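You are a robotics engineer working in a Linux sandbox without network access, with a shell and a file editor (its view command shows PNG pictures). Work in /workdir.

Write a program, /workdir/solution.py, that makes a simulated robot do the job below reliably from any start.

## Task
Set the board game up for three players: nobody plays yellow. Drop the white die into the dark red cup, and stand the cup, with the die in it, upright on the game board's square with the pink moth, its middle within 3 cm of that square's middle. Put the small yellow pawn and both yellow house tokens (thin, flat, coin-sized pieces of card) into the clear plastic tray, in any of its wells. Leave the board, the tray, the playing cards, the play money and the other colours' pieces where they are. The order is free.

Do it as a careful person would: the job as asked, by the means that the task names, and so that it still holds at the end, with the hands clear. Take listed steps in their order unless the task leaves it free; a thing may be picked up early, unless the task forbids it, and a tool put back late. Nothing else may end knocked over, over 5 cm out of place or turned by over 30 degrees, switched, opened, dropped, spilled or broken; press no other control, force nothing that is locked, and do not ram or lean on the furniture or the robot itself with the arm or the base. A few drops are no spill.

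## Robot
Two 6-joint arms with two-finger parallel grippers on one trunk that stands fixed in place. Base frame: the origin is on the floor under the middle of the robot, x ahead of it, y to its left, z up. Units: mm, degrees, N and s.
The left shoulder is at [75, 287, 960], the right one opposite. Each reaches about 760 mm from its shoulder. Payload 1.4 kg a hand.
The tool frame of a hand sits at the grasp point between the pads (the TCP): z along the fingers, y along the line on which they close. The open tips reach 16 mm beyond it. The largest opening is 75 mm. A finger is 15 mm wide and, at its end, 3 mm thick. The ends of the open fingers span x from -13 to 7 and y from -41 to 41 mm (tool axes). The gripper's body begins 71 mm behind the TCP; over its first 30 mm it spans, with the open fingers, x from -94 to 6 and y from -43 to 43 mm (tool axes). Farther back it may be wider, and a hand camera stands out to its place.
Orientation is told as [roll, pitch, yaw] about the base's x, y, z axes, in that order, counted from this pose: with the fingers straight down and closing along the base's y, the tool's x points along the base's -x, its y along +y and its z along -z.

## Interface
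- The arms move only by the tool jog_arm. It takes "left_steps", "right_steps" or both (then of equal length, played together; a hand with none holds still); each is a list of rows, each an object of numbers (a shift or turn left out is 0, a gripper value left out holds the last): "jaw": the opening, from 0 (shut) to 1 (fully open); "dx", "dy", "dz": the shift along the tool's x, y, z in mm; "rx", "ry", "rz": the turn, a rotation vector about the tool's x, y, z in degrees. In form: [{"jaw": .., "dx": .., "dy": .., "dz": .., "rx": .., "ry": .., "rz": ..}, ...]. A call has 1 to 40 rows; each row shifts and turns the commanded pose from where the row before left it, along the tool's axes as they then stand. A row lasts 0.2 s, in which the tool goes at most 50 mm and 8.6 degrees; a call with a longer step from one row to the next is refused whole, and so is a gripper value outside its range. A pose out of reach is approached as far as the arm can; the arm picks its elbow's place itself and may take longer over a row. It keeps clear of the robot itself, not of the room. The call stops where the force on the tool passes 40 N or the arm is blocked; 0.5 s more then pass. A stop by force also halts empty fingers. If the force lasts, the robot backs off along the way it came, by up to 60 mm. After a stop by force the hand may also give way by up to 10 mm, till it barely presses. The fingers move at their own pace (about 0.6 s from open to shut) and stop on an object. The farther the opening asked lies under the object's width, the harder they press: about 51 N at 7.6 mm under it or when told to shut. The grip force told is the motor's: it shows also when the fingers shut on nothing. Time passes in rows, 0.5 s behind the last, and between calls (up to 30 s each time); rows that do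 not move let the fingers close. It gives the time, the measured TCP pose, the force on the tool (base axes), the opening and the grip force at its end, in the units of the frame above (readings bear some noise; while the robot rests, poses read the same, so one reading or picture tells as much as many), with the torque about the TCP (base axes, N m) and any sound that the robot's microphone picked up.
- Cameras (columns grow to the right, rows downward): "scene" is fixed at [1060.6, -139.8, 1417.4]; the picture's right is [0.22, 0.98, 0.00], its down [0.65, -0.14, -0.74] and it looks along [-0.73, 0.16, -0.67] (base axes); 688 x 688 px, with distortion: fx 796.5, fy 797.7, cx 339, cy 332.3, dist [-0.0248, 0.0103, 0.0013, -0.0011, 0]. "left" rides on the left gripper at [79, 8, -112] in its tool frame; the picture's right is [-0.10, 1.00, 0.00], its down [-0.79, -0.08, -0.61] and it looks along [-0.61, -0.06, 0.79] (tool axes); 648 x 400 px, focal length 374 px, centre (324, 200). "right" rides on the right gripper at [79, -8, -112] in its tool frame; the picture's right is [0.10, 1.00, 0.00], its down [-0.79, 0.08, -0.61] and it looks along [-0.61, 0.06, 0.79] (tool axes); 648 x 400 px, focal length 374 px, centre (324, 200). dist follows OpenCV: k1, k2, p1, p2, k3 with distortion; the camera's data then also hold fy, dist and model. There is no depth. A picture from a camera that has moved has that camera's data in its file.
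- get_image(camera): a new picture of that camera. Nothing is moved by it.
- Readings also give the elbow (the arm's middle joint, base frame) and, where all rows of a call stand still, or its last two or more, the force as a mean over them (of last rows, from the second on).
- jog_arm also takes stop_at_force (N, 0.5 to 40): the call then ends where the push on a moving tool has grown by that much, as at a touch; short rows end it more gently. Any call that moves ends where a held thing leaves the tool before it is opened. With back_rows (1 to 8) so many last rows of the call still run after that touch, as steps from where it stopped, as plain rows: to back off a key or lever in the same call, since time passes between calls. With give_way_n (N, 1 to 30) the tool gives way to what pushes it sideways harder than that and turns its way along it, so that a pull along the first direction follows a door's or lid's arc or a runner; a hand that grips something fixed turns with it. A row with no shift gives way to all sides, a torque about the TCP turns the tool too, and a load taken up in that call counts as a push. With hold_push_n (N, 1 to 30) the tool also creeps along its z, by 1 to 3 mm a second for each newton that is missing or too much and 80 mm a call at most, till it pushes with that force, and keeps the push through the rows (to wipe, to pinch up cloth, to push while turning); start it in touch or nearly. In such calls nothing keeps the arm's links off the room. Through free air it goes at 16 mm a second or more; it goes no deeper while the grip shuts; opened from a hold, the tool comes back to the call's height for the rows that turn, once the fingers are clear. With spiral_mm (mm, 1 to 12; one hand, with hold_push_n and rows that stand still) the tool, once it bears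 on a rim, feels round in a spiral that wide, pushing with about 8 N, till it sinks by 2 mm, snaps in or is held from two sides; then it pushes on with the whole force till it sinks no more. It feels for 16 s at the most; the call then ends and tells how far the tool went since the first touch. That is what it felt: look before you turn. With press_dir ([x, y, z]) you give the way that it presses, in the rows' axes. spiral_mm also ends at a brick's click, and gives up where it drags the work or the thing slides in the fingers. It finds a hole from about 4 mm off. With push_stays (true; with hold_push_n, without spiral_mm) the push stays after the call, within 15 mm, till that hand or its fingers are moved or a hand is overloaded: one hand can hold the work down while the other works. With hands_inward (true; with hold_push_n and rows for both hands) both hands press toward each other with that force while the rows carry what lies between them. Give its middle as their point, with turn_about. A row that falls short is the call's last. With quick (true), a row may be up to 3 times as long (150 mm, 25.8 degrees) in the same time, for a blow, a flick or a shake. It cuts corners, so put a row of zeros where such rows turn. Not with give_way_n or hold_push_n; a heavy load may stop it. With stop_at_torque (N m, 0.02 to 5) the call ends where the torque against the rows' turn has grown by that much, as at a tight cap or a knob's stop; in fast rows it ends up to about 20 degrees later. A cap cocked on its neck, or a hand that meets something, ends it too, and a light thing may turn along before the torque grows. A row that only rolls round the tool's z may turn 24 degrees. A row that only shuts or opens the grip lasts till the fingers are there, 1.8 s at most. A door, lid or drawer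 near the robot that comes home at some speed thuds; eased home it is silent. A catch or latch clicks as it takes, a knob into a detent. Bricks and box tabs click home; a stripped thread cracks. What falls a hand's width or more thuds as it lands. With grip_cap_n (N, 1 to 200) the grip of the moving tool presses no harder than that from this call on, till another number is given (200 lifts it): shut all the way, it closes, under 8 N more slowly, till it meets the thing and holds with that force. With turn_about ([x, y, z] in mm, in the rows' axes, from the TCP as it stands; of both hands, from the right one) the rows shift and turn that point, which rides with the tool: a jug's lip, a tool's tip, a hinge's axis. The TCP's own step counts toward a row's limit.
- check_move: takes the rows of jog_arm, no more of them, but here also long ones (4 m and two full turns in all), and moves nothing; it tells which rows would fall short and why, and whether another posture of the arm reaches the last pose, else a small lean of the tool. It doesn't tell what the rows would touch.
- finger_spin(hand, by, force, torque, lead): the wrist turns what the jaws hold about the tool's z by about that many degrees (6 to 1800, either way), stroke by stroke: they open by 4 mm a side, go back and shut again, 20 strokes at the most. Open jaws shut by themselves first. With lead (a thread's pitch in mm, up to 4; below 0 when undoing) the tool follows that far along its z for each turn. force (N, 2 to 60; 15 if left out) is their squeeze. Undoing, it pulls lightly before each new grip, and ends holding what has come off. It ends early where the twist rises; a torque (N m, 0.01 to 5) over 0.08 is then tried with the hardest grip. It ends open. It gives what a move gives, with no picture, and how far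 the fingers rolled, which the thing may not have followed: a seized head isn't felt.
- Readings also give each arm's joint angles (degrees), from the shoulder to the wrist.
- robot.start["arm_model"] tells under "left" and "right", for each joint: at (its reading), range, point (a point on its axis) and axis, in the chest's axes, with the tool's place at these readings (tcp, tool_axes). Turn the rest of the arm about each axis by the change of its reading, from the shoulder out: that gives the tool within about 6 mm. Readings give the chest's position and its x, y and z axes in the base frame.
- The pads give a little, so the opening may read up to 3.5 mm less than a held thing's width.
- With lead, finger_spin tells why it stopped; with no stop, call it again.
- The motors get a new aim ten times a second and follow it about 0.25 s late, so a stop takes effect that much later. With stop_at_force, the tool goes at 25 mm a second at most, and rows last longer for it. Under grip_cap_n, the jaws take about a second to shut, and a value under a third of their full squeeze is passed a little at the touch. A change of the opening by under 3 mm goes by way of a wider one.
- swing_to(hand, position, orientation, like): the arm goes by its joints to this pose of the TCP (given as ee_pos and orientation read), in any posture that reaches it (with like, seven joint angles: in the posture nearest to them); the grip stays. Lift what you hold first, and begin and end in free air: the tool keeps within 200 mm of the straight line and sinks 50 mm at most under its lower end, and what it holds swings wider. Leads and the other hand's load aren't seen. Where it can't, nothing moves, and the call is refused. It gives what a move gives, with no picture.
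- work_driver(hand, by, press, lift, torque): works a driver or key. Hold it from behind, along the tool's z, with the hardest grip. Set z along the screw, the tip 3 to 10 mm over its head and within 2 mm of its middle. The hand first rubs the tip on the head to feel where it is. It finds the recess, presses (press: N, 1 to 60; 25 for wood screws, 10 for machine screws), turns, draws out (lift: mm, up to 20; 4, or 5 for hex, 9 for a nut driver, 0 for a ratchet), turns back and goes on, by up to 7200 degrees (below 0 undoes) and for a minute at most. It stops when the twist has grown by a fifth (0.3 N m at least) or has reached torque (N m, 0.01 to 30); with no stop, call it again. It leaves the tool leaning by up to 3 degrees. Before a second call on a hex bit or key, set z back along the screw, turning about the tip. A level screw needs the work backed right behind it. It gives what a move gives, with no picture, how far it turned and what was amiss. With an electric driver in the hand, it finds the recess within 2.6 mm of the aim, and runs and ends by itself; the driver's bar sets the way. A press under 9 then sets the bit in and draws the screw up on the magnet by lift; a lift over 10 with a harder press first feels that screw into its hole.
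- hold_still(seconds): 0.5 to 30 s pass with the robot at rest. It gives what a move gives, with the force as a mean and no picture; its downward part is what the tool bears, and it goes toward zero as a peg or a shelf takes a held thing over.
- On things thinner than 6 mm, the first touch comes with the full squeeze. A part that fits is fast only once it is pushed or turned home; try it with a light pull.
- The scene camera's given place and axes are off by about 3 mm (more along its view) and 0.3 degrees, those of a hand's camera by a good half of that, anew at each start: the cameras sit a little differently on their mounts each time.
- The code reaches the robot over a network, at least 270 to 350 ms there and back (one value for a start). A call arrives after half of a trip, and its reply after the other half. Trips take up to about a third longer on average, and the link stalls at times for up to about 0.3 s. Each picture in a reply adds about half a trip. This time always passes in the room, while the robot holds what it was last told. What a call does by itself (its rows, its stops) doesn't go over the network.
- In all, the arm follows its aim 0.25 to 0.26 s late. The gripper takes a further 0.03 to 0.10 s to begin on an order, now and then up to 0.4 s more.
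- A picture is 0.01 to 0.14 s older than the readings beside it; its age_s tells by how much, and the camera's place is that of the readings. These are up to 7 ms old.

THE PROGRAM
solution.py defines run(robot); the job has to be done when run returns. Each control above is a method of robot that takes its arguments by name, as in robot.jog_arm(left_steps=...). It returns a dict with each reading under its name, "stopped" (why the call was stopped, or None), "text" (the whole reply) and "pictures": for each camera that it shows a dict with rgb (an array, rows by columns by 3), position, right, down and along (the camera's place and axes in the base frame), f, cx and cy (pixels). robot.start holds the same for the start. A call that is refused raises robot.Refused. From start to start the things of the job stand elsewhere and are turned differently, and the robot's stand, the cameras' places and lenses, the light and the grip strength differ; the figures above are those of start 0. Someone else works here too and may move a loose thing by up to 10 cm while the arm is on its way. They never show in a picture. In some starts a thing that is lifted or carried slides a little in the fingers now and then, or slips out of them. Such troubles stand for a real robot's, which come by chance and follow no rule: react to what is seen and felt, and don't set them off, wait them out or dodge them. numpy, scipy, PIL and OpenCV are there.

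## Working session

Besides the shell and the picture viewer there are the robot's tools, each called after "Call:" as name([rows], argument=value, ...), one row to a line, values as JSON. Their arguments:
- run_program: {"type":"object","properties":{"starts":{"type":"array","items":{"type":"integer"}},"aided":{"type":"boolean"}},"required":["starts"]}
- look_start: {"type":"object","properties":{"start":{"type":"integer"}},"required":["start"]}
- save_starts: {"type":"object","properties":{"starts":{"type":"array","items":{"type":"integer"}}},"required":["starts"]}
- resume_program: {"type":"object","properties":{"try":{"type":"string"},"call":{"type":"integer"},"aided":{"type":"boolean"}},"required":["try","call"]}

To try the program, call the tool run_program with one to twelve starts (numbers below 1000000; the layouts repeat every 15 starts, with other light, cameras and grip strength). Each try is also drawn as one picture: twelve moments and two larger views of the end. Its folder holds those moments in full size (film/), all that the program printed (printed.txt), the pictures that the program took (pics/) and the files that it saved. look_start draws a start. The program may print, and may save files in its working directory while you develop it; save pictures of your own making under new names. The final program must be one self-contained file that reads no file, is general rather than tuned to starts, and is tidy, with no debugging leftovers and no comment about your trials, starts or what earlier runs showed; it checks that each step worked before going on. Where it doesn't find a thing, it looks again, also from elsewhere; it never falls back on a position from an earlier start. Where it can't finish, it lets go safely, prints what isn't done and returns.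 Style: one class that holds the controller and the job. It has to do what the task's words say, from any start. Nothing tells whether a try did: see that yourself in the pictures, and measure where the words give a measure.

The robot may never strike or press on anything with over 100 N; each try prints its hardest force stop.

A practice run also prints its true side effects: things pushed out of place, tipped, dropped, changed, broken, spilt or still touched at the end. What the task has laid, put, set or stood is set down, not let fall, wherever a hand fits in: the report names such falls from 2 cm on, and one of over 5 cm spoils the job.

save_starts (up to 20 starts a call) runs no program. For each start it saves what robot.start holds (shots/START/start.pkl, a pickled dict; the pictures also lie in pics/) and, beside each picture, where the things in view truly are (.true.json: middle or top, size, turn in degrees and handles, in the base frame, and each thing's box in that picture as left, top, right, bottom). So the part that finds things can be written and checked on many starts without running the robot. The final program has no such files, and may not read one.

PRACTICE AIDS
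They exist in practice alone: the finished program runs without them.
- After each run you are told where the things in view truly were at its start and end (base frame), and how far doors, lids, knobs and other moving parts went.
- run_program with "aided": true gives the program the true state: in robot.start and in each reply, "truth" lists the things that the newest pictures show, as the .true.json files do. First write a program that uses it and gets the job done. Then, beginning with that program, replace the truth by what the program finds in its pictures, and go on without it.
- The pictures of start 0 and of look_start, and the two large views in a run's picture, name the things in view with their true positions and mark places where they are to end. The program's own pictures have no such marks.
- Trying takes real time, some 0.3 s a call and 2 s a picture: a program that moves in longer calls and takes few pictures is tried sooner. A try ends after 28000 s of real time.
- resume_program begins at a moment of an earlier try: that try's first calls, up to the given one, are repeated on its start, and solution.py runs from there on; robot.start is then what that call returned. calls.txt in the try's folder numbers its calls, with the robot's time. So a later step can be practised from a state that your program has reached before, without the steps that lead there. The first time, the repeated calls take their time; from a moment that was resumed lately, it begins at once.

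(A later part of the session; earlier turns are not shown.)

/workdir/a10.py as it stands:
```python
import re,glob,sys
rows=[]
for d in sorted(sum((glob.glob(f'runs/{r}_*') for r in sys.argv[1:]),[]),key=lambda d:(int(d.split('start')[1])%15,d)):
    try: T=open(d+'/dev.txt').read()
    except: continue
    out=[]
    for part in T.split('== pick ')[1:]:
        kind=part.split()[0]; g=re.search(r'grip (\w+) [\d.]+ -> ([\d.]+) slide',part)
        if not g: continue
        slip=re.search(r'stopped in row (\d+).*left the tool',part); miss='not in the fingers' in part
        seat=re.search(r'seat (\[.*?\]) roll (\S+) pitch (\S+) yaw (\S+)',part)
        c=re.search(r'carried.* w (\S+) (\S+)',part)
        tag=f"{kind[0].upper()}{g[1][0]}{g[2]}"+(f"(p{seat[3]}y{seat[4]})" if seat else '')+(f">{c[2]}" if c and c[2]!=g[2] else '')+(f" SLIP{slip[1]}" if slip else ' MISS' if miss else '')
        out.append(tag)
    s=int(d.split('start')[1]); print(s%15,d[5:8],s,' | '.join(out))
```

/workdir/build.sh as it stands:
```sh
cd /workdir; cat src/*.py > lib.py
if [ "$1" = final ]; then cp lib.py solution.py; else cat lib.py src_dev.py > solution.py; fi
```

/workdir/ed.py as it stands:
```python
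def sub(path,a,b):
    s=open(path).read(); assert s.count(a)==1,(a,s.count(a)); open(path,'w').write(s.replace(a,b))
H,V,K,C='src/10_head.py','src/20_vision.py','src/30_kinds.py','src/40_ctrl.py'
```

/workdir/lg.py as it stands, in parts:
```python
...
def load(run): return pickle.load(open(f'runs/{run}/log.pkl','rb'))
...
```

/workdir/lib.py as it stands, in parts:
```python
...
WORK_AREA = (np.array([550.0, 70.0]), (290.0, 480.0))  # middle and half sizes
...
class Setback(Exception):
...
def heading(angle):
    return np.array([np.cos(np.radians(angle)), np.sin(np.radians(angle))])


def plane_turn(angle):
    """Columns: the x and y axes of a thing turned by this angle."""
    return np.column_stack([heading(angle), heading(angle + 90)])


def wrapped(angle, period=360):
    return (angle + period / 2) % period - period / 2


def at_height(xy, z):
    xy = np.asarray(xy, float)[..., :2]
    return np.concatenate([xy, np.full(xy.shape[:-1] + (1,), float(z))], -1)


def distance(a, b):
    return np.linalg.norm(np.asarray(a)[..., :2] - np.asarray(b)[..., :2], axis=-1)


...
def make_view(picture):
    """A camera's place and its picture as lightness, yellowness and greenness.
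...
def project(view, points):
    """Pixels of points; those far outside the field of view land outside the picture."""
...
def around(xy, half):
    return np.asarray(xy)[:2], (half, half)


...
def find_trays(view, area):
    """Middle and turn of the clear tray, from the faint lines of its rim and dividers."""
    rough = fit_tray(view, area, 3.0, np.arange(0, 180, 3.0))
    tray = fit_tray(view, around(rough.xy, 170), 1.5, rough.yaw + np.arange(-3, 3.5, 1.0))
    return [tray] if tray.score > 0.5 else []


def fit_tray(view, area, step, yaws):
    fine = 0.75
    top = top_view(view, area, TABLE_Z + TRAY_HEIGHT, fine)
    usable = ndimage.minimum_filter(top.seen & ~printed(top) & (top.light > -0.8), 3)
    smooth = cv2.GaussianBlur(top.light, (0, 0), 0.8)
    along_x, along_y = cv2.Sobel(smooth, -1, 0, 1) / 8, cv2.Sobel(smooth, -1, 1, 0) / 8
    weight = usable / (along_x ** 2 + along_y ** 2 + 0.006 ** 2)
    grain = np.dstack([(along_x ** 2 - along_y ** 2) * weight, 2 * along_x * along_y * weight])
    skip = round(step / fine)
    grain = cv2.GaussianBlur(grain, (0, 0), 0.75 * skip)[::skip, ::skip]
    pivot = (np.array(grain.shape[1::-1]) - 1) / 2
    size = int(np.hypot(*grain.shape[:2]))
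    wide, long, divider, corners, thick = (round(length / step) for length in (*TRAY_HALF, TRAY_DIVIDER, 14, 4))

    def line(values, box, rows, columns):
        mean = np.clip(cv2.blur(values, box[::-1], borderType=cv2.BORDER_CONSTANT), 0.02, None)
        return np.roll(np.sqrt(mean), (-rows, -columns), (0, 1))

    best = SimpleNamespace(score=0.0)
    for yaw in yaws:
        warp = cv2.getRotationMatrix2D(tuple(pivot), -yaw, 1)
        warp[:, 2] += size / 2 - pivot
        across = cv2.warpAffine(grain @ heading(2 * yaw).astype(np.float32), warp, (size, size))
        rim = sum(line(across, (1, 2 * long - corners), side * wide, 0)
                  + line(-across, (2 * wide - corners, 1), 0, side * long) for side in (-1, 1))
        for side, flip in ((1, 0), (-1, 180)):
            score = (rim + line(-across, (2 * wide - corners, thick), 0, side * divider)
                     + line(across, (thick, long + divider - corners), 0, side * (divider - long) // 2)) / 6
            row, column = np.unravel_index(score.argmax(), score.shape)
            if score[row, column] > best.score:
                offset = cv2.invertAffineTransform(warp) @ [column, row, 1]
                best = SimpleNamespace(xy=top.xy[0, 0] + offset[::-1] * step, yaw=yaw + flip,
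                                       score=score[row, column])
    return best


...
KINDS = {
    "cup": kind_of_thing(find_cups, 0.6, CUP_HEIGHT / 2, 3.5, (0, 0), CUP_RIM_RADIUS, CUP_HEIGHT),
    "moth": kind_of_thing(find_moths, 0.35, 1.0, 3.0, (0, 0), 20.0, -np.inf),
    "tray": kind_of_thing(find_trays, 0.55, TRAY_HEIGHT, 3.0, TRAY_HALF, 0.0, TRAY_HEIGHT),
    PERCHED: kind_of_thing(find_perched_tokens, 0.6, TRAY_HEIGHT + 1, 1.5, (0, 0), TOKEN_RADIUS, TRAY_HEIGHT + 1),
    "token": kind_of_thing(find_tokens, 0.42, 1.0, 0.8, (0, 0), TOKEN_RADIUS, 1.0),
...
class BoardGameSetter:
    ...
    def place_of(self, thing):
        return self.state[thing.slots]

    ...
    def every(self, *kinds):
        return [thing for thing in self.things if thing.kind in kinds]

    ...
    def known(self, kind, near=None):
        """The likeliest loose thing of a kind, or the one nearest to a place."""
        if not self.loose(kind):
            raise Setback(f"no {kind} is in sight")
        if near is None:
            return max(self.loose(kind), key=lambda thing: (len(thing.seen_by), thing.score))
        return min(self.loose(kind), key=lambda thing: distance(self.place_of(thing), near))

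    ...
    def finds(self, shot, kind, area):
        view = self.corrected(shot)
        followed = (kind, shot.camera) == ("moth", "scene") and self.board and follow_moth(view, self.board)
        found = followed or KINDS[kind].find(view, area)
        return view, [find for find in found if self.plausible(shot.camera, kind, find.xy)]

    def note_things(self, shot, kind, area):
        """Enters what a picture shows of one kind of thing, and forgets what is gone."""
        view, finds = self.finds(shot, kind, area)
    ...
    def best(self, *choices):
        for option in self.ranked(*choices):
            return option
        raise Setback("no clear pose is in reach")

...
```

View /workdir/v/m174.png

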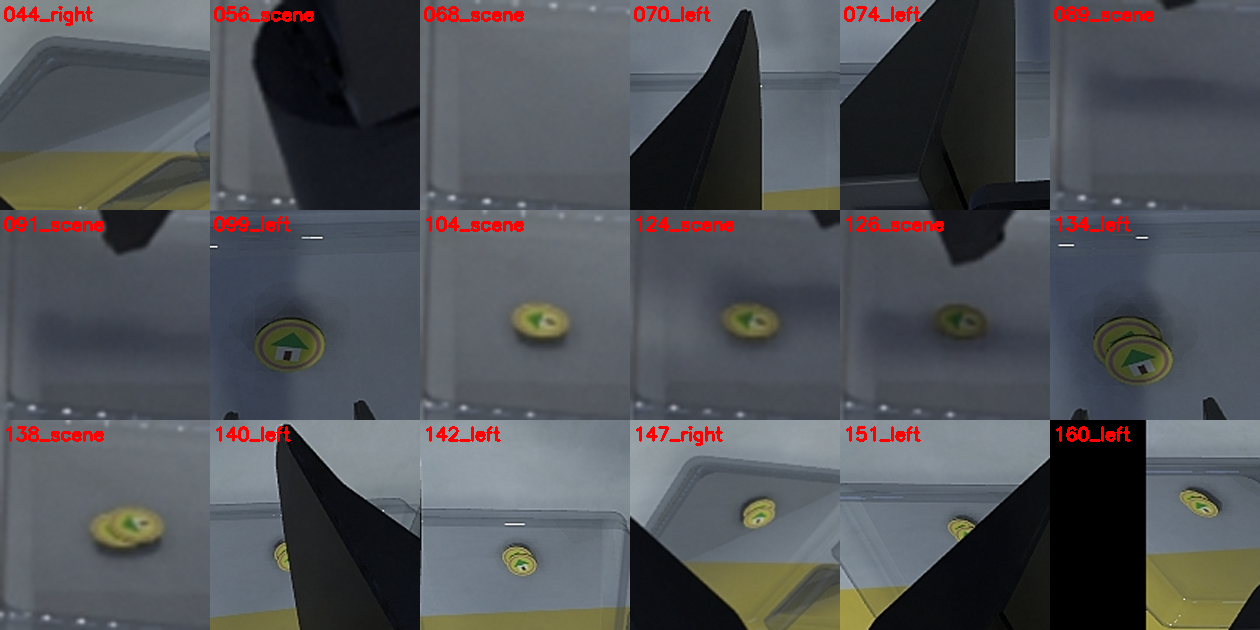

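```bash
cd /workdir && cat t159.py; timeout 500 python - <<'EOF'
import glob,json,cv2,numpy as np
from lib import *
np.set_printoptions(precision=1,suppress=True,linewidth=200)
ims=[]
for j in sorted(glob.glob('runs/054_start174/pics/*scene.json'))[1:11]:
    m=json.load(open(j)); im=cv2.imread(j[:-4]+'png')[...,::-1]; m['rgb']=im; v=make_view(m)
    T=find_trays(v,WORK_AREA); print(j[-14:],[(t.xy,t.yaw,round(float(t.score),2)) for t in T])
    if j[-14:-11] in ('104','124','126'):
        c=cv2.resize((255*(im/255.)**.7).astype(np.uint8),None,fx=2,fy=2,interpolation=cv2.INTER_CUBIC); t=T[0]
        o=at_height(t.xy+np.array([(-94,-132),(94,-132),(94,132),(-94,132)])@plane_turn(t.yaw).T,766)
        cv2.polylines(c,[np.round(project(v,o)*2).astype(np.int32)],True,(255,0,0),1)
        u=(project(v,np.array([568,180,766.]))*2).astype(int); ims.append(c[u[1]-230:u[1]+190,u[0]-280:u[0]+280])
cv2.imwrite('v/m174b.png',np.hstack(ims)[...,::-1])
EOF
```

```text
import json,cv2,glob,sys,pickle
from lib import *
class R: pass
r=R(); r.start=pickle.load(open(sorted(glob.glob('shots/*/start.pkl'))[0],'rb'))
s=BoardGameSetter(r)
try: s.best(['left'],np.zeros((0,6)),np.zeros(0),75)
except Exception as e: print('empty ->',repr(e))
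for f in sorted(glob.glob(f'runs/{sys.argv[1]}/pics/*scene.png')):
    j=json.load(open(f[:-3]+'json')); j['rgb']=cv2.imread(f)[...,::-1].copy()
    print(f[-13:],[(t.xy.round(),t.yaw,round(float(t.score),2)) for t in find_trays(make_view(j),WORK_AREA)])
003_scene.json [(array([576.2, 183.3]), np.float64(174.0), 0.69)]
038_scene.json [(array([576.2, 183.3]), np.float64(174.0), 0.69)]
056_scene.json []
068_scene.json [(array([576.2, 183.3]), np.float64(174.0), 0.69)]
089_scene.json [(array([573.9, 160.9]), np.float64(174.0), 0.64)]
091_scene.json [(array([573.6, 157.9]), np.float64(174.0), 0.59)]
104_scene.json [(array([574.7, 183.5]), np.float64(174.0), 0.68)]
124_scene.json [(array([573.3, 183.6]), np.float64(174.0), 0.56)]
126_scene.json [(array([570.6, 158.3]), np.float64(174.0), 0.58)]
138_scene.json [(array([573.3, 183.6]), np.float64(174.0), 0.68)]
```

View /workdir/v/m174b.png

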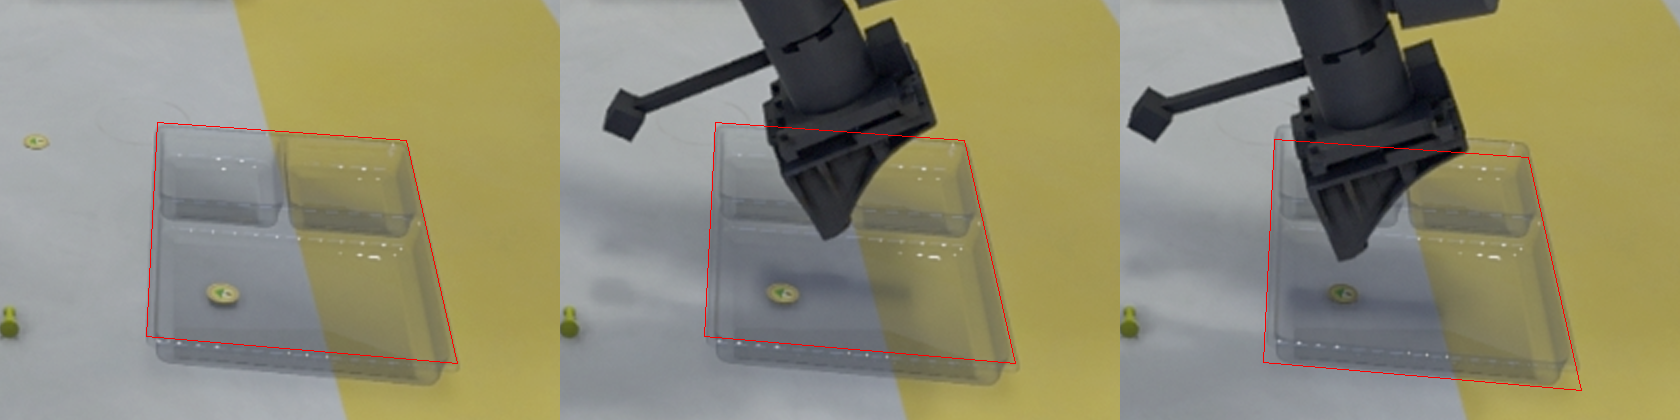

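```bash
cd /workdir && python - <<'EOF'
from ed import *
sub(V,'''def fit_tray(view, area, step, yaws):
    fine = 0.75
''','''def fit_tray(view, area, step, yaws, leeway=np.inf):
    """The best fit among some turns, with its middle within a leeway of the area's."""
    fine = 0.75
''')
sub(V,'''    wide, long, divider, corners, thick =''','''    allowed = np.hypot(*(np.mgrid[:size, :size] - size / 2)) * step <= leeway
    wide, long, divider, corners, thick =''')
sub(V,'''            row, column = np.unravel_index(score.argmax(), score.shape)
            if score[row, column] > best.score:''','''            row, column = np.unravel_index((score * allowed).argmax(), score.shape)
            if score[row, column] > best.score:''')
EOF
cat src/*.py > lib.py; cat > t162.py <<'EOF'
import glob,json,cv2,sys,pickle,numpy as np
from lib import *
rng=np.random.default_rng(0); out=[]
for d in sorted(glob.glob('runs/054_*'))[int(sys.argv[1])::2]:
    V=[]
    for j in sorted(glob.glob(d+'/pics/*scene.json'))[1:14]:
        m=json.load(open(j)); m['rgb']=cv2.imread(j[:-4]+'png')[...,::-1]; V.append(make_view(m))
    t0=find_trays(V[0],WORK_AREA)[0]; line=[]
    for v in V[4:]:
        T=find_trays(v,WORK_AREA); st=fit_tray(v,around(t0.xy,170),1.5,[t0.yaw],6).score
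        fake=[fit_tray(v,around(t0.xy+rng.uniform(30,100)*heading(rng.uniform(0,360)),170),1.5,[t0.yaw],6).score for _ in range(8)]
        b=T[0].score if T else np.nan; off=distance(T[0].xy,t0.xy) if T else np.nan; turn_=abs(wrapped(T[0].yaw-t0.yaw)) if T else np.nan
        out.append((b,st,off,turn_,t0.score,*fake))
        if not (off<8 and turn_<5): line.append(f'best {b:.2f} stay {st:.2f} off {off:.0f} turn {turn_:.0f}')
    print(d[-3:],f'{t0.score:.2f}',line,flush=True)
pickle.dump(out,open(f'v/t162_{sys.argv[1]}.pkl','wb'))
EOF
(OMP_NUM_THREADS=1 python t162.py 0 & OMP_NUM_THREADS=1 python t162.py 1; wait); python - <<'EOF'
import pickle,numpy as np
A=np.array(sum((pickle.load(open(f'/workdir/v/t162_{i}.pkl','rb')) for i in (0,1)),[]),float)
print(len(A),'stay deficit pct',np.nanpercentile(A[:,0]-A[:,1],[50,90,97,100]).round(3),'moved deficit pct',np.nanpercentile(A[:,:1]-A[:,5:],[0,1,3,10,50]).round(3))
EOF
```

```text
167 0.80 []
168 0.79 []
170 0.79 []
169 0.77 []
172 0.79 []
171 0.80 ['best 0.60 stay 0.56 off 18 turn 1', 'best 0.56 stay 0.55 off 18 turn 1', 'best 0.57 stay 0.54 off 71 turn 90', 'best 0.56 stay 0.54 off 18 turn 1']
174 0.69 ['best 0.64 stay 0.62 off 22 turn 0', 'best 0.59 stay 0.57 off 25 turn 0', 'best 0.58 stay 0.56 off 26 turn 0', 'best 0.66 stay 0.64 off 26 turn 0', 'best 0.60 stay 0.58 off 21 turn 0']
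173 0.80 []
175 0.81 []
176 0.81 []
178 0.80 []
177 0.82 []
92 stay deficit pct [-0.     0.007  0.022  0.038] moved deficit pct [0.037 0.157 0.257 0.319 0.478]
```

```bash
cd /workdir && diff <(sed -n '/def touch_down/,/def park/p;/def pick/,/def fetch/p' old/src_042/40_ctrl.py | head -60) <(sed -n '/def touch_down/,/def park/p;/def pick/,/def fetch/p' src/40_ctrl.py) | head -40; diff old/src_042/30_kinds.py src/30_kinds.py | grep -i token
```

```text
1,2c1,2
<     def touch_down(self, hand):
<         """Sinks in small steps until the hand no longer follows."""
---
>     def touch_down(self, hand, lowest=-np.inf):
>         """Sinks in small steps until the hand no longer follows, or is about as low as it should go."""
3a4,5
>             if self.true_pose(hand)[2] < lowest + 2.5:
>                 return
26c28
<         if not self.lower(hand, pose, grip.over):
---
>         if not self.lower(hand, pose - np.pad(grip.entry * heading(pose[5]), (0, 4)), grip.over):
28c30,32
<         if kind != "cup":
---
>         if grip.entry:
>             self.steer(hand, pose, stride=5)
>         else:
39,60c43
<     def carry(self, pose, least_lift):
<         """Takes the load to above a pose, as low as the things on the way allow."""
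<         hand, start = self.load.hand, self.true_pose(self.load.hand)
<         points = hand_points(self.opening(hand) + 10)
<         if self.load.kind == "cup":
<             grasp = self.load.grasp
<             outline = cup_outline(in_base(grasp, HELD_RIM)[0, :2])
<             points = np.vstack([points, (outline - grasp[:3]) @ tool_axes(grasp)])
<         for z in np.arange(pose[2] + least_lift, TRAVEL_Z + 40, 3):
<             way = at_least(np.linspace(start, pose, 20), z)
<             if self.clearance(in_base(way, points)).min() > 12:
<                 break
<         self.rise(hand, z)
<         self.go(hand, way[-1], stride=20)
< 
<     def check_load(self):
<         if not self.holding():
<             raise Setback(f"the {self.load.kind} is not in the fingers")
< 
<     def release(self):
```

```bash
cd /workdir && python - <<'EOF'
from ed import *
sub(V,'''def fit_tray(view, area, step, yaws, leeway=np.inf):''','''def rather_unmoved(view, found, xy, yaw):
    """A partly covered tray fits in several places; if its known one fits nearly as well, it is still there."""
    unmoved = fit_tray(view, around(xy, 170), 1.5, [yaw], leeway=6)
    return unmoved if unmoved.score > found.score - 0.1 else found


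def fit_tray(view, area, step, yaws, leeway=np.inf):''')
sub(C,'''        found = followed or KINDS[kind].find(view, area)
''','''        found = followed or KINDS[kind].find(view, area)
        if kind == "tray" and self.busy and self.every(kind):
            tray = self.known(kind)
            found = [rather_unmoved(view, find, self.place_of(tray), tray.yaw) for find in found]
''')
EOF
sh build.sh; awk 'length>120' src/*.py
```

```text
(no output)
```

Call:
run_program(starts=[171,174,172,176,177,167], aided=true)

```text
start 171: the program ran to its end; ended at 253 s after 135 calls; force stops 0; side effects: none; picture: runs/055_start171/film.png
truly, at the start (base frame, mm): die middle [408.0, 30.0, 746.0], turned 131.0 degrees; dice cup middle [416.0, -109.0, 778.0], turned 149.0 degrees; pink moth square top [545.0, -169.0, 741.0], turned -90.0 degrees; yellow pawn middle [425.0, 103.0, 745.0], turned -90.0 degrees; clear game tray middle [576.0, 232.0, 753.0], turned -1.0 degrees; yellow house token middle [393.0, 76.0, 740.0], turned 171.0 degrees; yellow house token middle [447.0, 354.0, 740.0], turned 124.0 degrees; yellow-backed purple crab card middle [443.0, -199.0, 740.0]; yellow-backed golden moth card middle [450.0, -197.0, 744.0]; yellow-backed sand crab card middle [447.0, -199.0, 742.0]; yellow-backed night moth card middle [449.0, -197.0, 743.0]; yellow-backed silver whale card middle [453.0, -197.0, 746.0]; yellow-backed turtle card middle [445.0, -201.0, 741.0]; yellow-backed red crane card middle [452.0, -198.0, 745.0]; yellow-backed starfish card middle [456.0, -203.0, 742.0]; blue-backed blue whale card middle [452.0, -293.0, 741.0]
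truly, at the end (base frame, mm): dice cup middle [543.0, -169.0, 778.0], turned 151.0 degrees; pink moth square top [545.0, -169.0, 741.0], turned -90.0 degrees; yellow pawn middle [530.0, 287.0, 749.0], turned 149.0 degrees; clear game tray middle [576.0, 232.0, 753.0], turned -1.0 degrees; yellow house token middle [526.0, 253.0, 744.0], turned 164.0 degrees; yellow house token middle [524.0, 303.0, 744.0], turned 134.0 degrees; blue-backed golden carp card middle [454.0, -302.0, 746.0]; blue-backed squid card middle [450.0, -307.0, 741.0]; blue-backed pink moth card middle [449.0, -297.0, 740.0]; blue-backed golden pheasant card middle [457.0, -303.0, 745.0]; blue-backed blue whale card middle [452.0, -293.0, 741.0]; blue-backed green carp card middle [457.0, -298.0, 745.0]; blue-backed brown snail card middle [457.0, -306.0, 744.0]; blue-backed green snail card middle [455.0, -292.0, 742.0]; blue-backed grey heron card middle [457.0, -294.0, 744.0]; yellow-backed turtle card middle [445.0, -201.0, 741.0]
The game is set up for three players.

start 174: the program ran to its end; ended at 307 s after 159 calls; force stops 0; side effects: none; picture: runs/055_start174/film.png
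truly, at the start (base frame, mm): die middle [373.0, 34.0, 746.0], turned 127.0 degrees; dice cup middle [400.0, -86.0, 778.0], turned 66.0 degrees; pink moth square top [495.0, -169.0, 741.0], turned -90.0 degrees; yellow pawn middle [375.0, 103.0, 745.0], turned -90.0 degrees; clear game tray middle [568.0, 180.0, 753.0], turned 175.0 degrees; yellow house token middle [394.0, 333.0, 740.0], turned 99.0 degrees; yellow house token middle [401.0, 214.0, 740.0], turned 69.0 degrees; yellow-backed silver whale card middle [403.0, -197.0, 746.0]; yellow-backed golden moth card middle [400.0, -197.0, 744.0]; yellow-backed white egret card middle [403.0, -197.0, 745.0]; yellow-backed night moth card middle [399.0, -197.0, 743.0]; yellow-backed red crane card middle [402.0, -198.0, 745.0]; yellow-backed sand crab card middle [397.0, -199.0, 742.0]; yellow-backed purple crab card middle [393.0, -199.0, 740.0]; yellow-backed turtle card middle [395.0, -201.0, 741.0]; yellow-backed speckled hen card middle [401.0, -200.0, 744.0]
truly, at the end (base frame, mm): dice cup middle [499.0, -176.0, 778.0], turned 65.0 degrees; pink moth square top [495.0, -168.0, 741.0], turned -90.0 degrees; yellow pawn middle [517.0, 253.0, 749.0], turned 152.0 degrees; clear game tray middle [568.0, 180.0, 753.0], turned 175.0 degrees; yellow house token middle [520.0, 101.0, 744.0], turned 105.0 degrees; yellow house token middle [522.0, 142.0, 744.0], turned 74.0 degrees; blue-backed golden carp card middle [404.0, -302.0, 746.0]; blue-backed squid card middle [400.0, -307.0, 741.0]; blue-backed pink moth card middle [399.0, -297.0, 740.0]; blue-backed golden pheasant card middle [407.0, -303.0, 745.0]; blue-backed yellow fish card middle [403.0, -309.0, 742.0]; blue-backed red beetle card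 middle [405.0, -307.0, 743.0]; blue-backed blue whale card middle [402.0, -293.0, 741.0]; blue-backed green carp card middle [407.0, -298.0, 745.0]; blue-backed brown snail card middle [407.0, -306.0, 744.0]; blue-backed green snail card middle [405.0, -292.0, 742.0]
STOP stopped in row 4 (left hand): the held thing left the tool; the commanded pose is now the measured one
Setback: a move ended early: stopped in row 4 (left hand): the held thing left the tool; the commanded pose is now the measured one.
The game is set up for three players.

start 172: the program ran to its end; ended at 257 s after 132 calls; force stops 0; side effects: none; picture: runs/055_start172/film.png
truly, at the start (base frame, mm): die middle [453.0, 99.0, 746.0], turned -94.0 degrees; dice cup middle [415.0, -90.0, 778.0], turned -43.0 degrees; pink moth square top [545.0, -168.0, 741.0], turned -90.0 degrees; yellow pawn middle [425.0, 103.0, 745.0], turned -90.0 degrees; clear game tray middle [618.0, 191.0, 753.0], turned -176.0 degrees; yellow house token middle [466.0, 62.0, 740.0], turned -41.0 degrees; yellow house token middle [389.0, 428.0, 740.0], turned -169.0 degrees; yellow-backed purple crab card middle [444.0, -199.0, 740.0]; yellow-backed golden moth card middle [451.0, -197.0, 744.0]; yellow-backed night moth card middle [450.0, -197.0, 743.0]; yellow-backed silver whale card middle [453.0, -196.0, 746.0]; yellow-backed sand crab card middle [448.0, -199.0, 742.0]; yellow-backed white egret card middle [454.0, -197.0, 745.0]; yellow-backed turtle card middle [446.0, -201.0, 741.0]; yellow-backed red crane card middle [453.0, -198.0, 745.0]; yellow-backed speckled hen card middle [452.0, -200.0, 744.0]
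truly, at the end (base frame, mm): dice cup middle [538.0, -171.0, 778.0], turned -49.0 degrees; pink moth square top [545.0, -168.0, 741.0], turned -90.0 degrees; yellow pawn middle [581.0, 116.0, 749.0], turned -14.0 degrees; clear game tray middle [618.0, 191.0, 753.0], turned -176.0 degrees; yellow house token middle [579.0, 159.0, 744.0], turned -47.0 degrees; yellow house token middle [579.0, 259.0, 744.0], turned -167.0 degrees; blue-backed golden carp card middle [455.0, -302.0, 746.0]; blue-backed squid card middle [451.0, -307.0, 741.0]; blue-backed pink moth card middle [450.0, -297.0, 740.0]; blue-backed yellow fish card middle [454.0, -309.0, 742.0]; blue-backed golden pheasant card middle [457.0, -303.0, 745.0]; blue-backed blue whale card middle [453.0, -293.0, 741.0]; blue-backed red beetle card middle [456.0, -307.0, 743.0]; blue-backed green carp card middle [458.0, -298.0, 745.0]; blue-backed brown snail card middle [458.0, -306.0, 744.0]; blue-backed green snail card middle [456.0, -292.0, 742.0]
truly, parts that move: game box lid turns from 0 (shut) to 150 (open) degrees: -0 at the start, -0 to -0 on the way, -0 at the end
The game is set up for three players.

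start 176: the program ran to its end; ended at 347 s after 180 calls; force stops 0; side effects: none; picture: runs/055_start176/film.png
truly, at the start (base frame, mm): die middle [351.0, -24.0, 746.0], turned 91.0 degrees; dice cup middle [390.0, -87.0, 778.0], turned 31.0 degrees; pink moth square top [495.0, -169.0, 741.0], turned -90.0 degrees; yellow pawn middle [375.0, 103.0, 745.0], turned -90.0 degrees; clear game tray middle [570.0, 121.0, 753.0], turned -100.0 degrees; yellow house token middle [393.0, 48.0, 740.0], turned 86.0 degrees; yellow house token middle [368.0, 443.0, 740.0], turned -129.0 degrees; yellow-backed golden moth card middle [400.0, -197.0, 744.0]; yellow-backed silver whale card middle [403.0, -197.0, 746.0]; yellow-backed night moth card middle [399.0, -197.0, 743.0]; yellow-backed white egret card middle [403.0, -197.0, 745.0]; yellow-backed sand crab card middle [397.0, -199.0, 742.0]; yellow-backed purple crab card middle [393.0, -199.0, 740.0]; yellow-backed red crane card middle [402.0, -198.0, 745.0]; yellow-backed turtle card middle [395.0, -201.0, 741.0]; yellow-backed speckled hen card middle [401.0, -200.0, 744.0]
truly, at the end (base frame, mm): dice cup middle [492.0, -169.0, 778.0], turned 27.0 degrees; pink moth square top [495.0, -169.0, 741.0], turned -90.0 degrees; yellow pawn middle [487.0, 96.0, 749.0], turned 1.0 degrees; clear game tray middle [570.0, 121.0, 753.0], turned -100.0 degrees; yellow house token middle [497.0, 180.0, 744.0], turned 135.0 degrees; yellow house token middle [612.0, 155.0, 744.0], turned -131.0 degrees; blue-backed golden carp card middle [404.0, -302.0, 746.0]; blue-backed squid card middle [400.0, -307.0, 741.0]; blue-backed pink moth card middle [399.0, -297.0, 740.0]; blue-backed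 golden pheasant card middle [407.0, -303.0, 745.0]; blue-backed yellow fish card middle [403.0, -309.0, 742.0]; blue-backed red beetle card middle [405.0, -307.0, 743.0]; blue-backed blue whale card middle [402.0, -293.0, 741.0]; blue-backed brown snail card middle [407.0, -306.0, 744.0]; blue-backed green carp card middle [407.0, -298.0, 745.0]; blue-backed green snail card middle [405.0, -292.0, 742.0]
truly, parts that move: game box lid turns from 0 (shut) to 150 (open) degrees: -0 at the start, -0 to -0 on the way, -0 at the end
STOP stopped in row 4 (left hand): the held thing left the tool; the commanded pose is now the measured one
Setback: a move ended early: stopped in row 4 (left hand): the held thing left the tool; the commanded pose is now the measured one.
The game is set up for three players.

start 177: the program ran to its end; ended at 295 s after 159 calls; force stops 0; side effects: none; picture: runs/055_start177/film.png
truly, at the start (base frame, mm): die middle [447.0, -50.0, 746.0], turned -154.0 degrees; dice cup middle [433.0, -162.0, 778.0], turned 83.0 degrees; pink moth square top [545.0, -219.0, 741.0], turned -90.0 degrees; yellow pawn middle [425.0, 53.0, 745.0], turned -90.0 degrees; clear game tray middle [570.0, 60.0, 753.0], turned 0.0 degrees; yellow house token middle [388.0, 150.0, 740.0], turned 129.0 degrees; yellow house token middle [390.0, 294.0, 740.0], turned -71.0 degrees; yellow-backed golden moth card middle [450.0, -247.0, 744.0]; yellow-backed silver whale card middle [453.0, -247.0, 746.0]; yellow-backed night moth card middle [449.0, -247.0, 743.0]; yellow-backed white egret card middle [453.0, -247.0, 745.0]; yellow-backed sand crab card middle [447.0, -249.0, 742.0]; yellow-backed purple crab card middle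 [443.0, -249.0, 740.0]; yellow-backed red crane card middle [452.0, -248.0, 745.0]; yellow-backed turtle card middle [445.0, -251.0, 741.0]; yellow-backed speckled hen card middle [451.0, -250.0, 744.0]
truly, at the end (base frame, mm): dice cup middle [551.0, -215.0, 778.0], turned 80.0 degrees; pink moth square top [546.0, -218.0, 741.0], turned -90.0 degrees; yellow pawn middle [594.0, 144.0, 749.0], turned 12.0 degrees; clear game tray middle [570.0, 60.0, 753.0], turned 0.0 degrees; yellow house token middle [538.0, 88.0, 744.0], turned 134.0 degrees; yellow house token middle [523.0, 139.0, 744.0], turned -75.0 degrees; blue-backed golden carp card middle [454.0, -352.0, 746.0]; blue-backed blue whale card middle [452.0, -343.0, 741.0]; blue-backed squid card middle [450.0, -357.0, 741.0]; yellow-backed purple crab card middle [443.0, -249.0, 740.0]; yellow-backed turtle card middle [445.0, -251.0, 741.0]; blue-backed golden pheasant card middle [457.0, -353.0, 745.0]; blue-backed green snail card middle [455.0, -342.0, 742.0]; blue-backed green carp card middle [457.0, -348.0, 745.0]; blue-backed yellow fish card middle [453.0, -359.0, 742.0]; yellow-backed sand crab card middle [447.0, -249.0, 742.0]
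STOP stopped in row 2 (left hand): the held thing left the tool; the commanded pose is now the measured one
Setback: a move ended early: stopped in row 2 (left hand): the held thing left the tool; the commanded pose is now the measured one.
The game is set up for three players.

start 167: the program ran to its end; ended at 251 s after 134 calls; force stops 0; side effects: none; picture: runs/055_start167/film.png
truly, at the start (base frame, mm): die middle [371.0, 4.0, 746.0], turned -86.0 degrees; dice cup middle [363.0, -83.0, 778.0], turned 0.0 degrees; pink moth square top [495.0, -219.0, 741.0], turned -90.0 degrees; yellow pawn middle [375.0, 53.0, 745.0], turned -90.0 degrees; clear game tray middle [543.0, 106.0, 753.0], turned 159.0 degrees; yellow house token middle [375.0, 177.0, 740.0], turned -112.0 degrees; yellow house token middle [378.0, 275.0, 740.0], turned -34.0 degrees; yellow-backed silver whale card middle [403.0, -247.0, 746.0]; yellow-backed golden moth card middle [400.0, -247.0, 744.0]; yellow-backed white egret card middle [403.0, -247.0, 745.0]; yellow-backed night moth card middle [399.0, -247.0, 743.0]; yellow-backed red crane card middle [402.0, -248.0, 745.0]; yellow-backed sand crab card middle [397.0, -249.0, 742.0]; yellow-backed purple crab card middle [393.0, -249.0, 740.0]; yellow-backed turtle card middle [395.0, -251.0, 741.0]; yellow-backed speckled hen card middle [401.0, -250.0, 744.0]
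truly, at the end (base frame, mm): dice cup middle [492.0, -224.0, 778.0], turned -1.0 degrees; pink moth square top [495.0, -219.0, 741.0], turned -90.0 degrees; yellow pawn middle [519.0, 69.0, 749.0], turned -11.0 degrees; clear game tray middle [543.0, 106.0, 753.0], turned 159.0 degrees; yellow house token middle [497.0, 94.0, 744.0], turned -105.0 degrees; yellow house token middle [481.0, 46.0, 744.0], turned -45.0 degrees; blue-backed golden carp card middle [404.0, -352.0, 746.0]; blue-backed pink moth card middle [399.0, -347.0, 740.0]; blue-backed blue whale card middle [402.0, -343.0, 741.0]; blue-backed squid card middle [400.0, -357.0, 741.0]; blue-backed golden pheasant card middle [407.0, -353.0, 745.0]; blue-backed green carp card middle [407.0, -348.0, 745.0]; blue-backed green snail card middle [405.0, -342.0, 742.0]; blue-backed grey heron card middle [407.0, -344.0, 744.0]; blue-backed yellow fish card middle [403.0, -359.0, 742.0]; blue-backed red beetle card middle [405.0, -357.0, 743.0]
The game is set up for three players.
```

```bash
cd /workdir && python a10.py 055; python a10.py 041 052 | cut -c1-170
```

```text
2 055 167 Dr12.5 | Cr60.5 | Tl19.4(p0y0) | Tl19.5(p0y0) | Pl25.7
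6 055 171 Dl12.8 | Cr59.6 | Tl19.9(p0y15) | Tl19.5(p0y0) | Pl25.7>25.6
7 055 172 Dl12.4 | Cr60.8 | Tl19.4(p0y15) | Tl19.4(p0y0) | Pl25.5
9 055 174 Dl12.4 | Cr61.9 | Tl19.4(p0y0) | Tl19.4(p0y0) SLIP4 | Tl19.5(p0y-30) | Pl25.3>25.4
11 055 176 Dr12.6 | Cr60.6>59.9 | Tl19.4(p0y15) SLIP4 | Tl19.3(p0y-135) | Pl25.8 | Tl19.6(p0y0)>19.3
12 055 177 Dr12.5 | Cr60.7 | Tl19.6(p0y0) SLIP2 | Tl19.8(p0y0) | Tl19.6(p0y0) | Pl25.8
0 041 135 Dr12.6>12.5 | Cr60.0>58.7 | Tl19.3(p0y0) | Tl19.6(p0y0) | Pl26.0>25.7
1 041 136 Dl12.2 | Cr61.2 | Tl19.4(p0y15) | Tl19.5(p0y0) | Pl25.6
2 041 137 Dl12.4 | Cr59.6 | Tl19.4(p0y0) SLIP9 | Tl16.7(p0y0) MISS | Tl19.7(p0y45) | Pl25.6
3 041 138 Dr12.0 | Cr60.4 | Tl19.5(p0y0) | Tl19.2(p1y0) | Pl25.5
4 041 139 Dr12.2 | Cr61.2 | Tl19.7(p0y0) SLIP5 | Tl19.5(p1y0) | Pl25.5>25.6
4 052 154 Dr12.6 | Cr61.2 | Tl19.2(p0y0) | Tl19.6(p0y0) SLIP9 | Pl26.0>25.6
5 041 140 Dl12.7 | Cr60.1 | Tl19.5(p0y0) SLIP8 | Tl19.5(p0y0) SLIP5 | Pl25.6 | Tl19.4(p0y0)
6 041 141 Dl12.8>12.7 | Cr60.1 | Tl19.6(p0y15) | Tl19.1(p0y0)>17.4 MISS | Tl19.2(p-1y75) | Pl25.7
7 041 142 Dl12.6 | Cr60.5 | Tl17.6(p0y15) MISS | Tl19.4(p0y60) | Tl19.6(p0y0) SLIP4 | Pl25.8 | Tl19.7(p0y30) SLIP14 | Tl19.4(p0y0)
9 052 144 Dl12.4 | Cr60.8 | Tl19.5(p0y0) | Tl19.5(p0y0) | Pl25.8>25.7
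13 041 133 Dl12.4 | Cr60.3 | Tl20.3(p0y0) | Tl19.6(p0y0) | Pl25.6
13 052 148 Dl12.4 | Cr60.0 | Tl19.9(p0y0) | Tl19.5(p0y0) | Pl25.7>25.6
14 041 134 Dr12.1 | Cr61.5 | Tl19.5(p-1y0) | Tl19.6(p0y-15) | Pl25.8>25.5
```

```bash
cd /workdir && cat build.sh && sh build.sh final && wc solution.py && awk 'length>120' solution.py | head && python -m pyflakes solution.py 2>&1 | head; python -c "import solution"; diff solution.py old/solution_053.py
```

```text
cd /workdir; cat src/*.py > lib.py
if [ "$1" = final ]; then cp lib.py solution.py; else cat lib.py src_dev.py > solution.py; fi
 1433  8760 72851 solution.py
python3.13: No module named pyflakes
543,550c543
< def rather_unmoved(view, found, xy, yaw):
<     """A partly covered tray fits in several places; if its known one fits nearly as well, it is still there."""
<     unmoved = fit_tray(view, around(xy, 170), 1.5, [yaw], leeway=6)
<     return unmoved if unmoved.score > found.score - 0.1 else found
< 
< 
< def fit_tray(view, area, step, yaws, leeway=np.inf):
<     """The best fit among some turns, with its middle within a leeway of the area's."""
---
> def fit_tray(view, area, step, yaws):
562d554
<     allowed = np.hypot(*(np.mgrid[:size, :size] - size / 2)) * step <= leeway
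579c571
<             row, column = np.unravel_index((score * allowed).argmax(), score.shape)
---
>             row, column = np.unravel_index(score.argmax(), score.shape)
885,887d876
<         if kind == "tray" and self.busy and self.every(kind):
<             tray = self.known(kind)
<             found = [rather_unmoved(view, find, self.place_of(tray), tray.yaw) for find in found]
```

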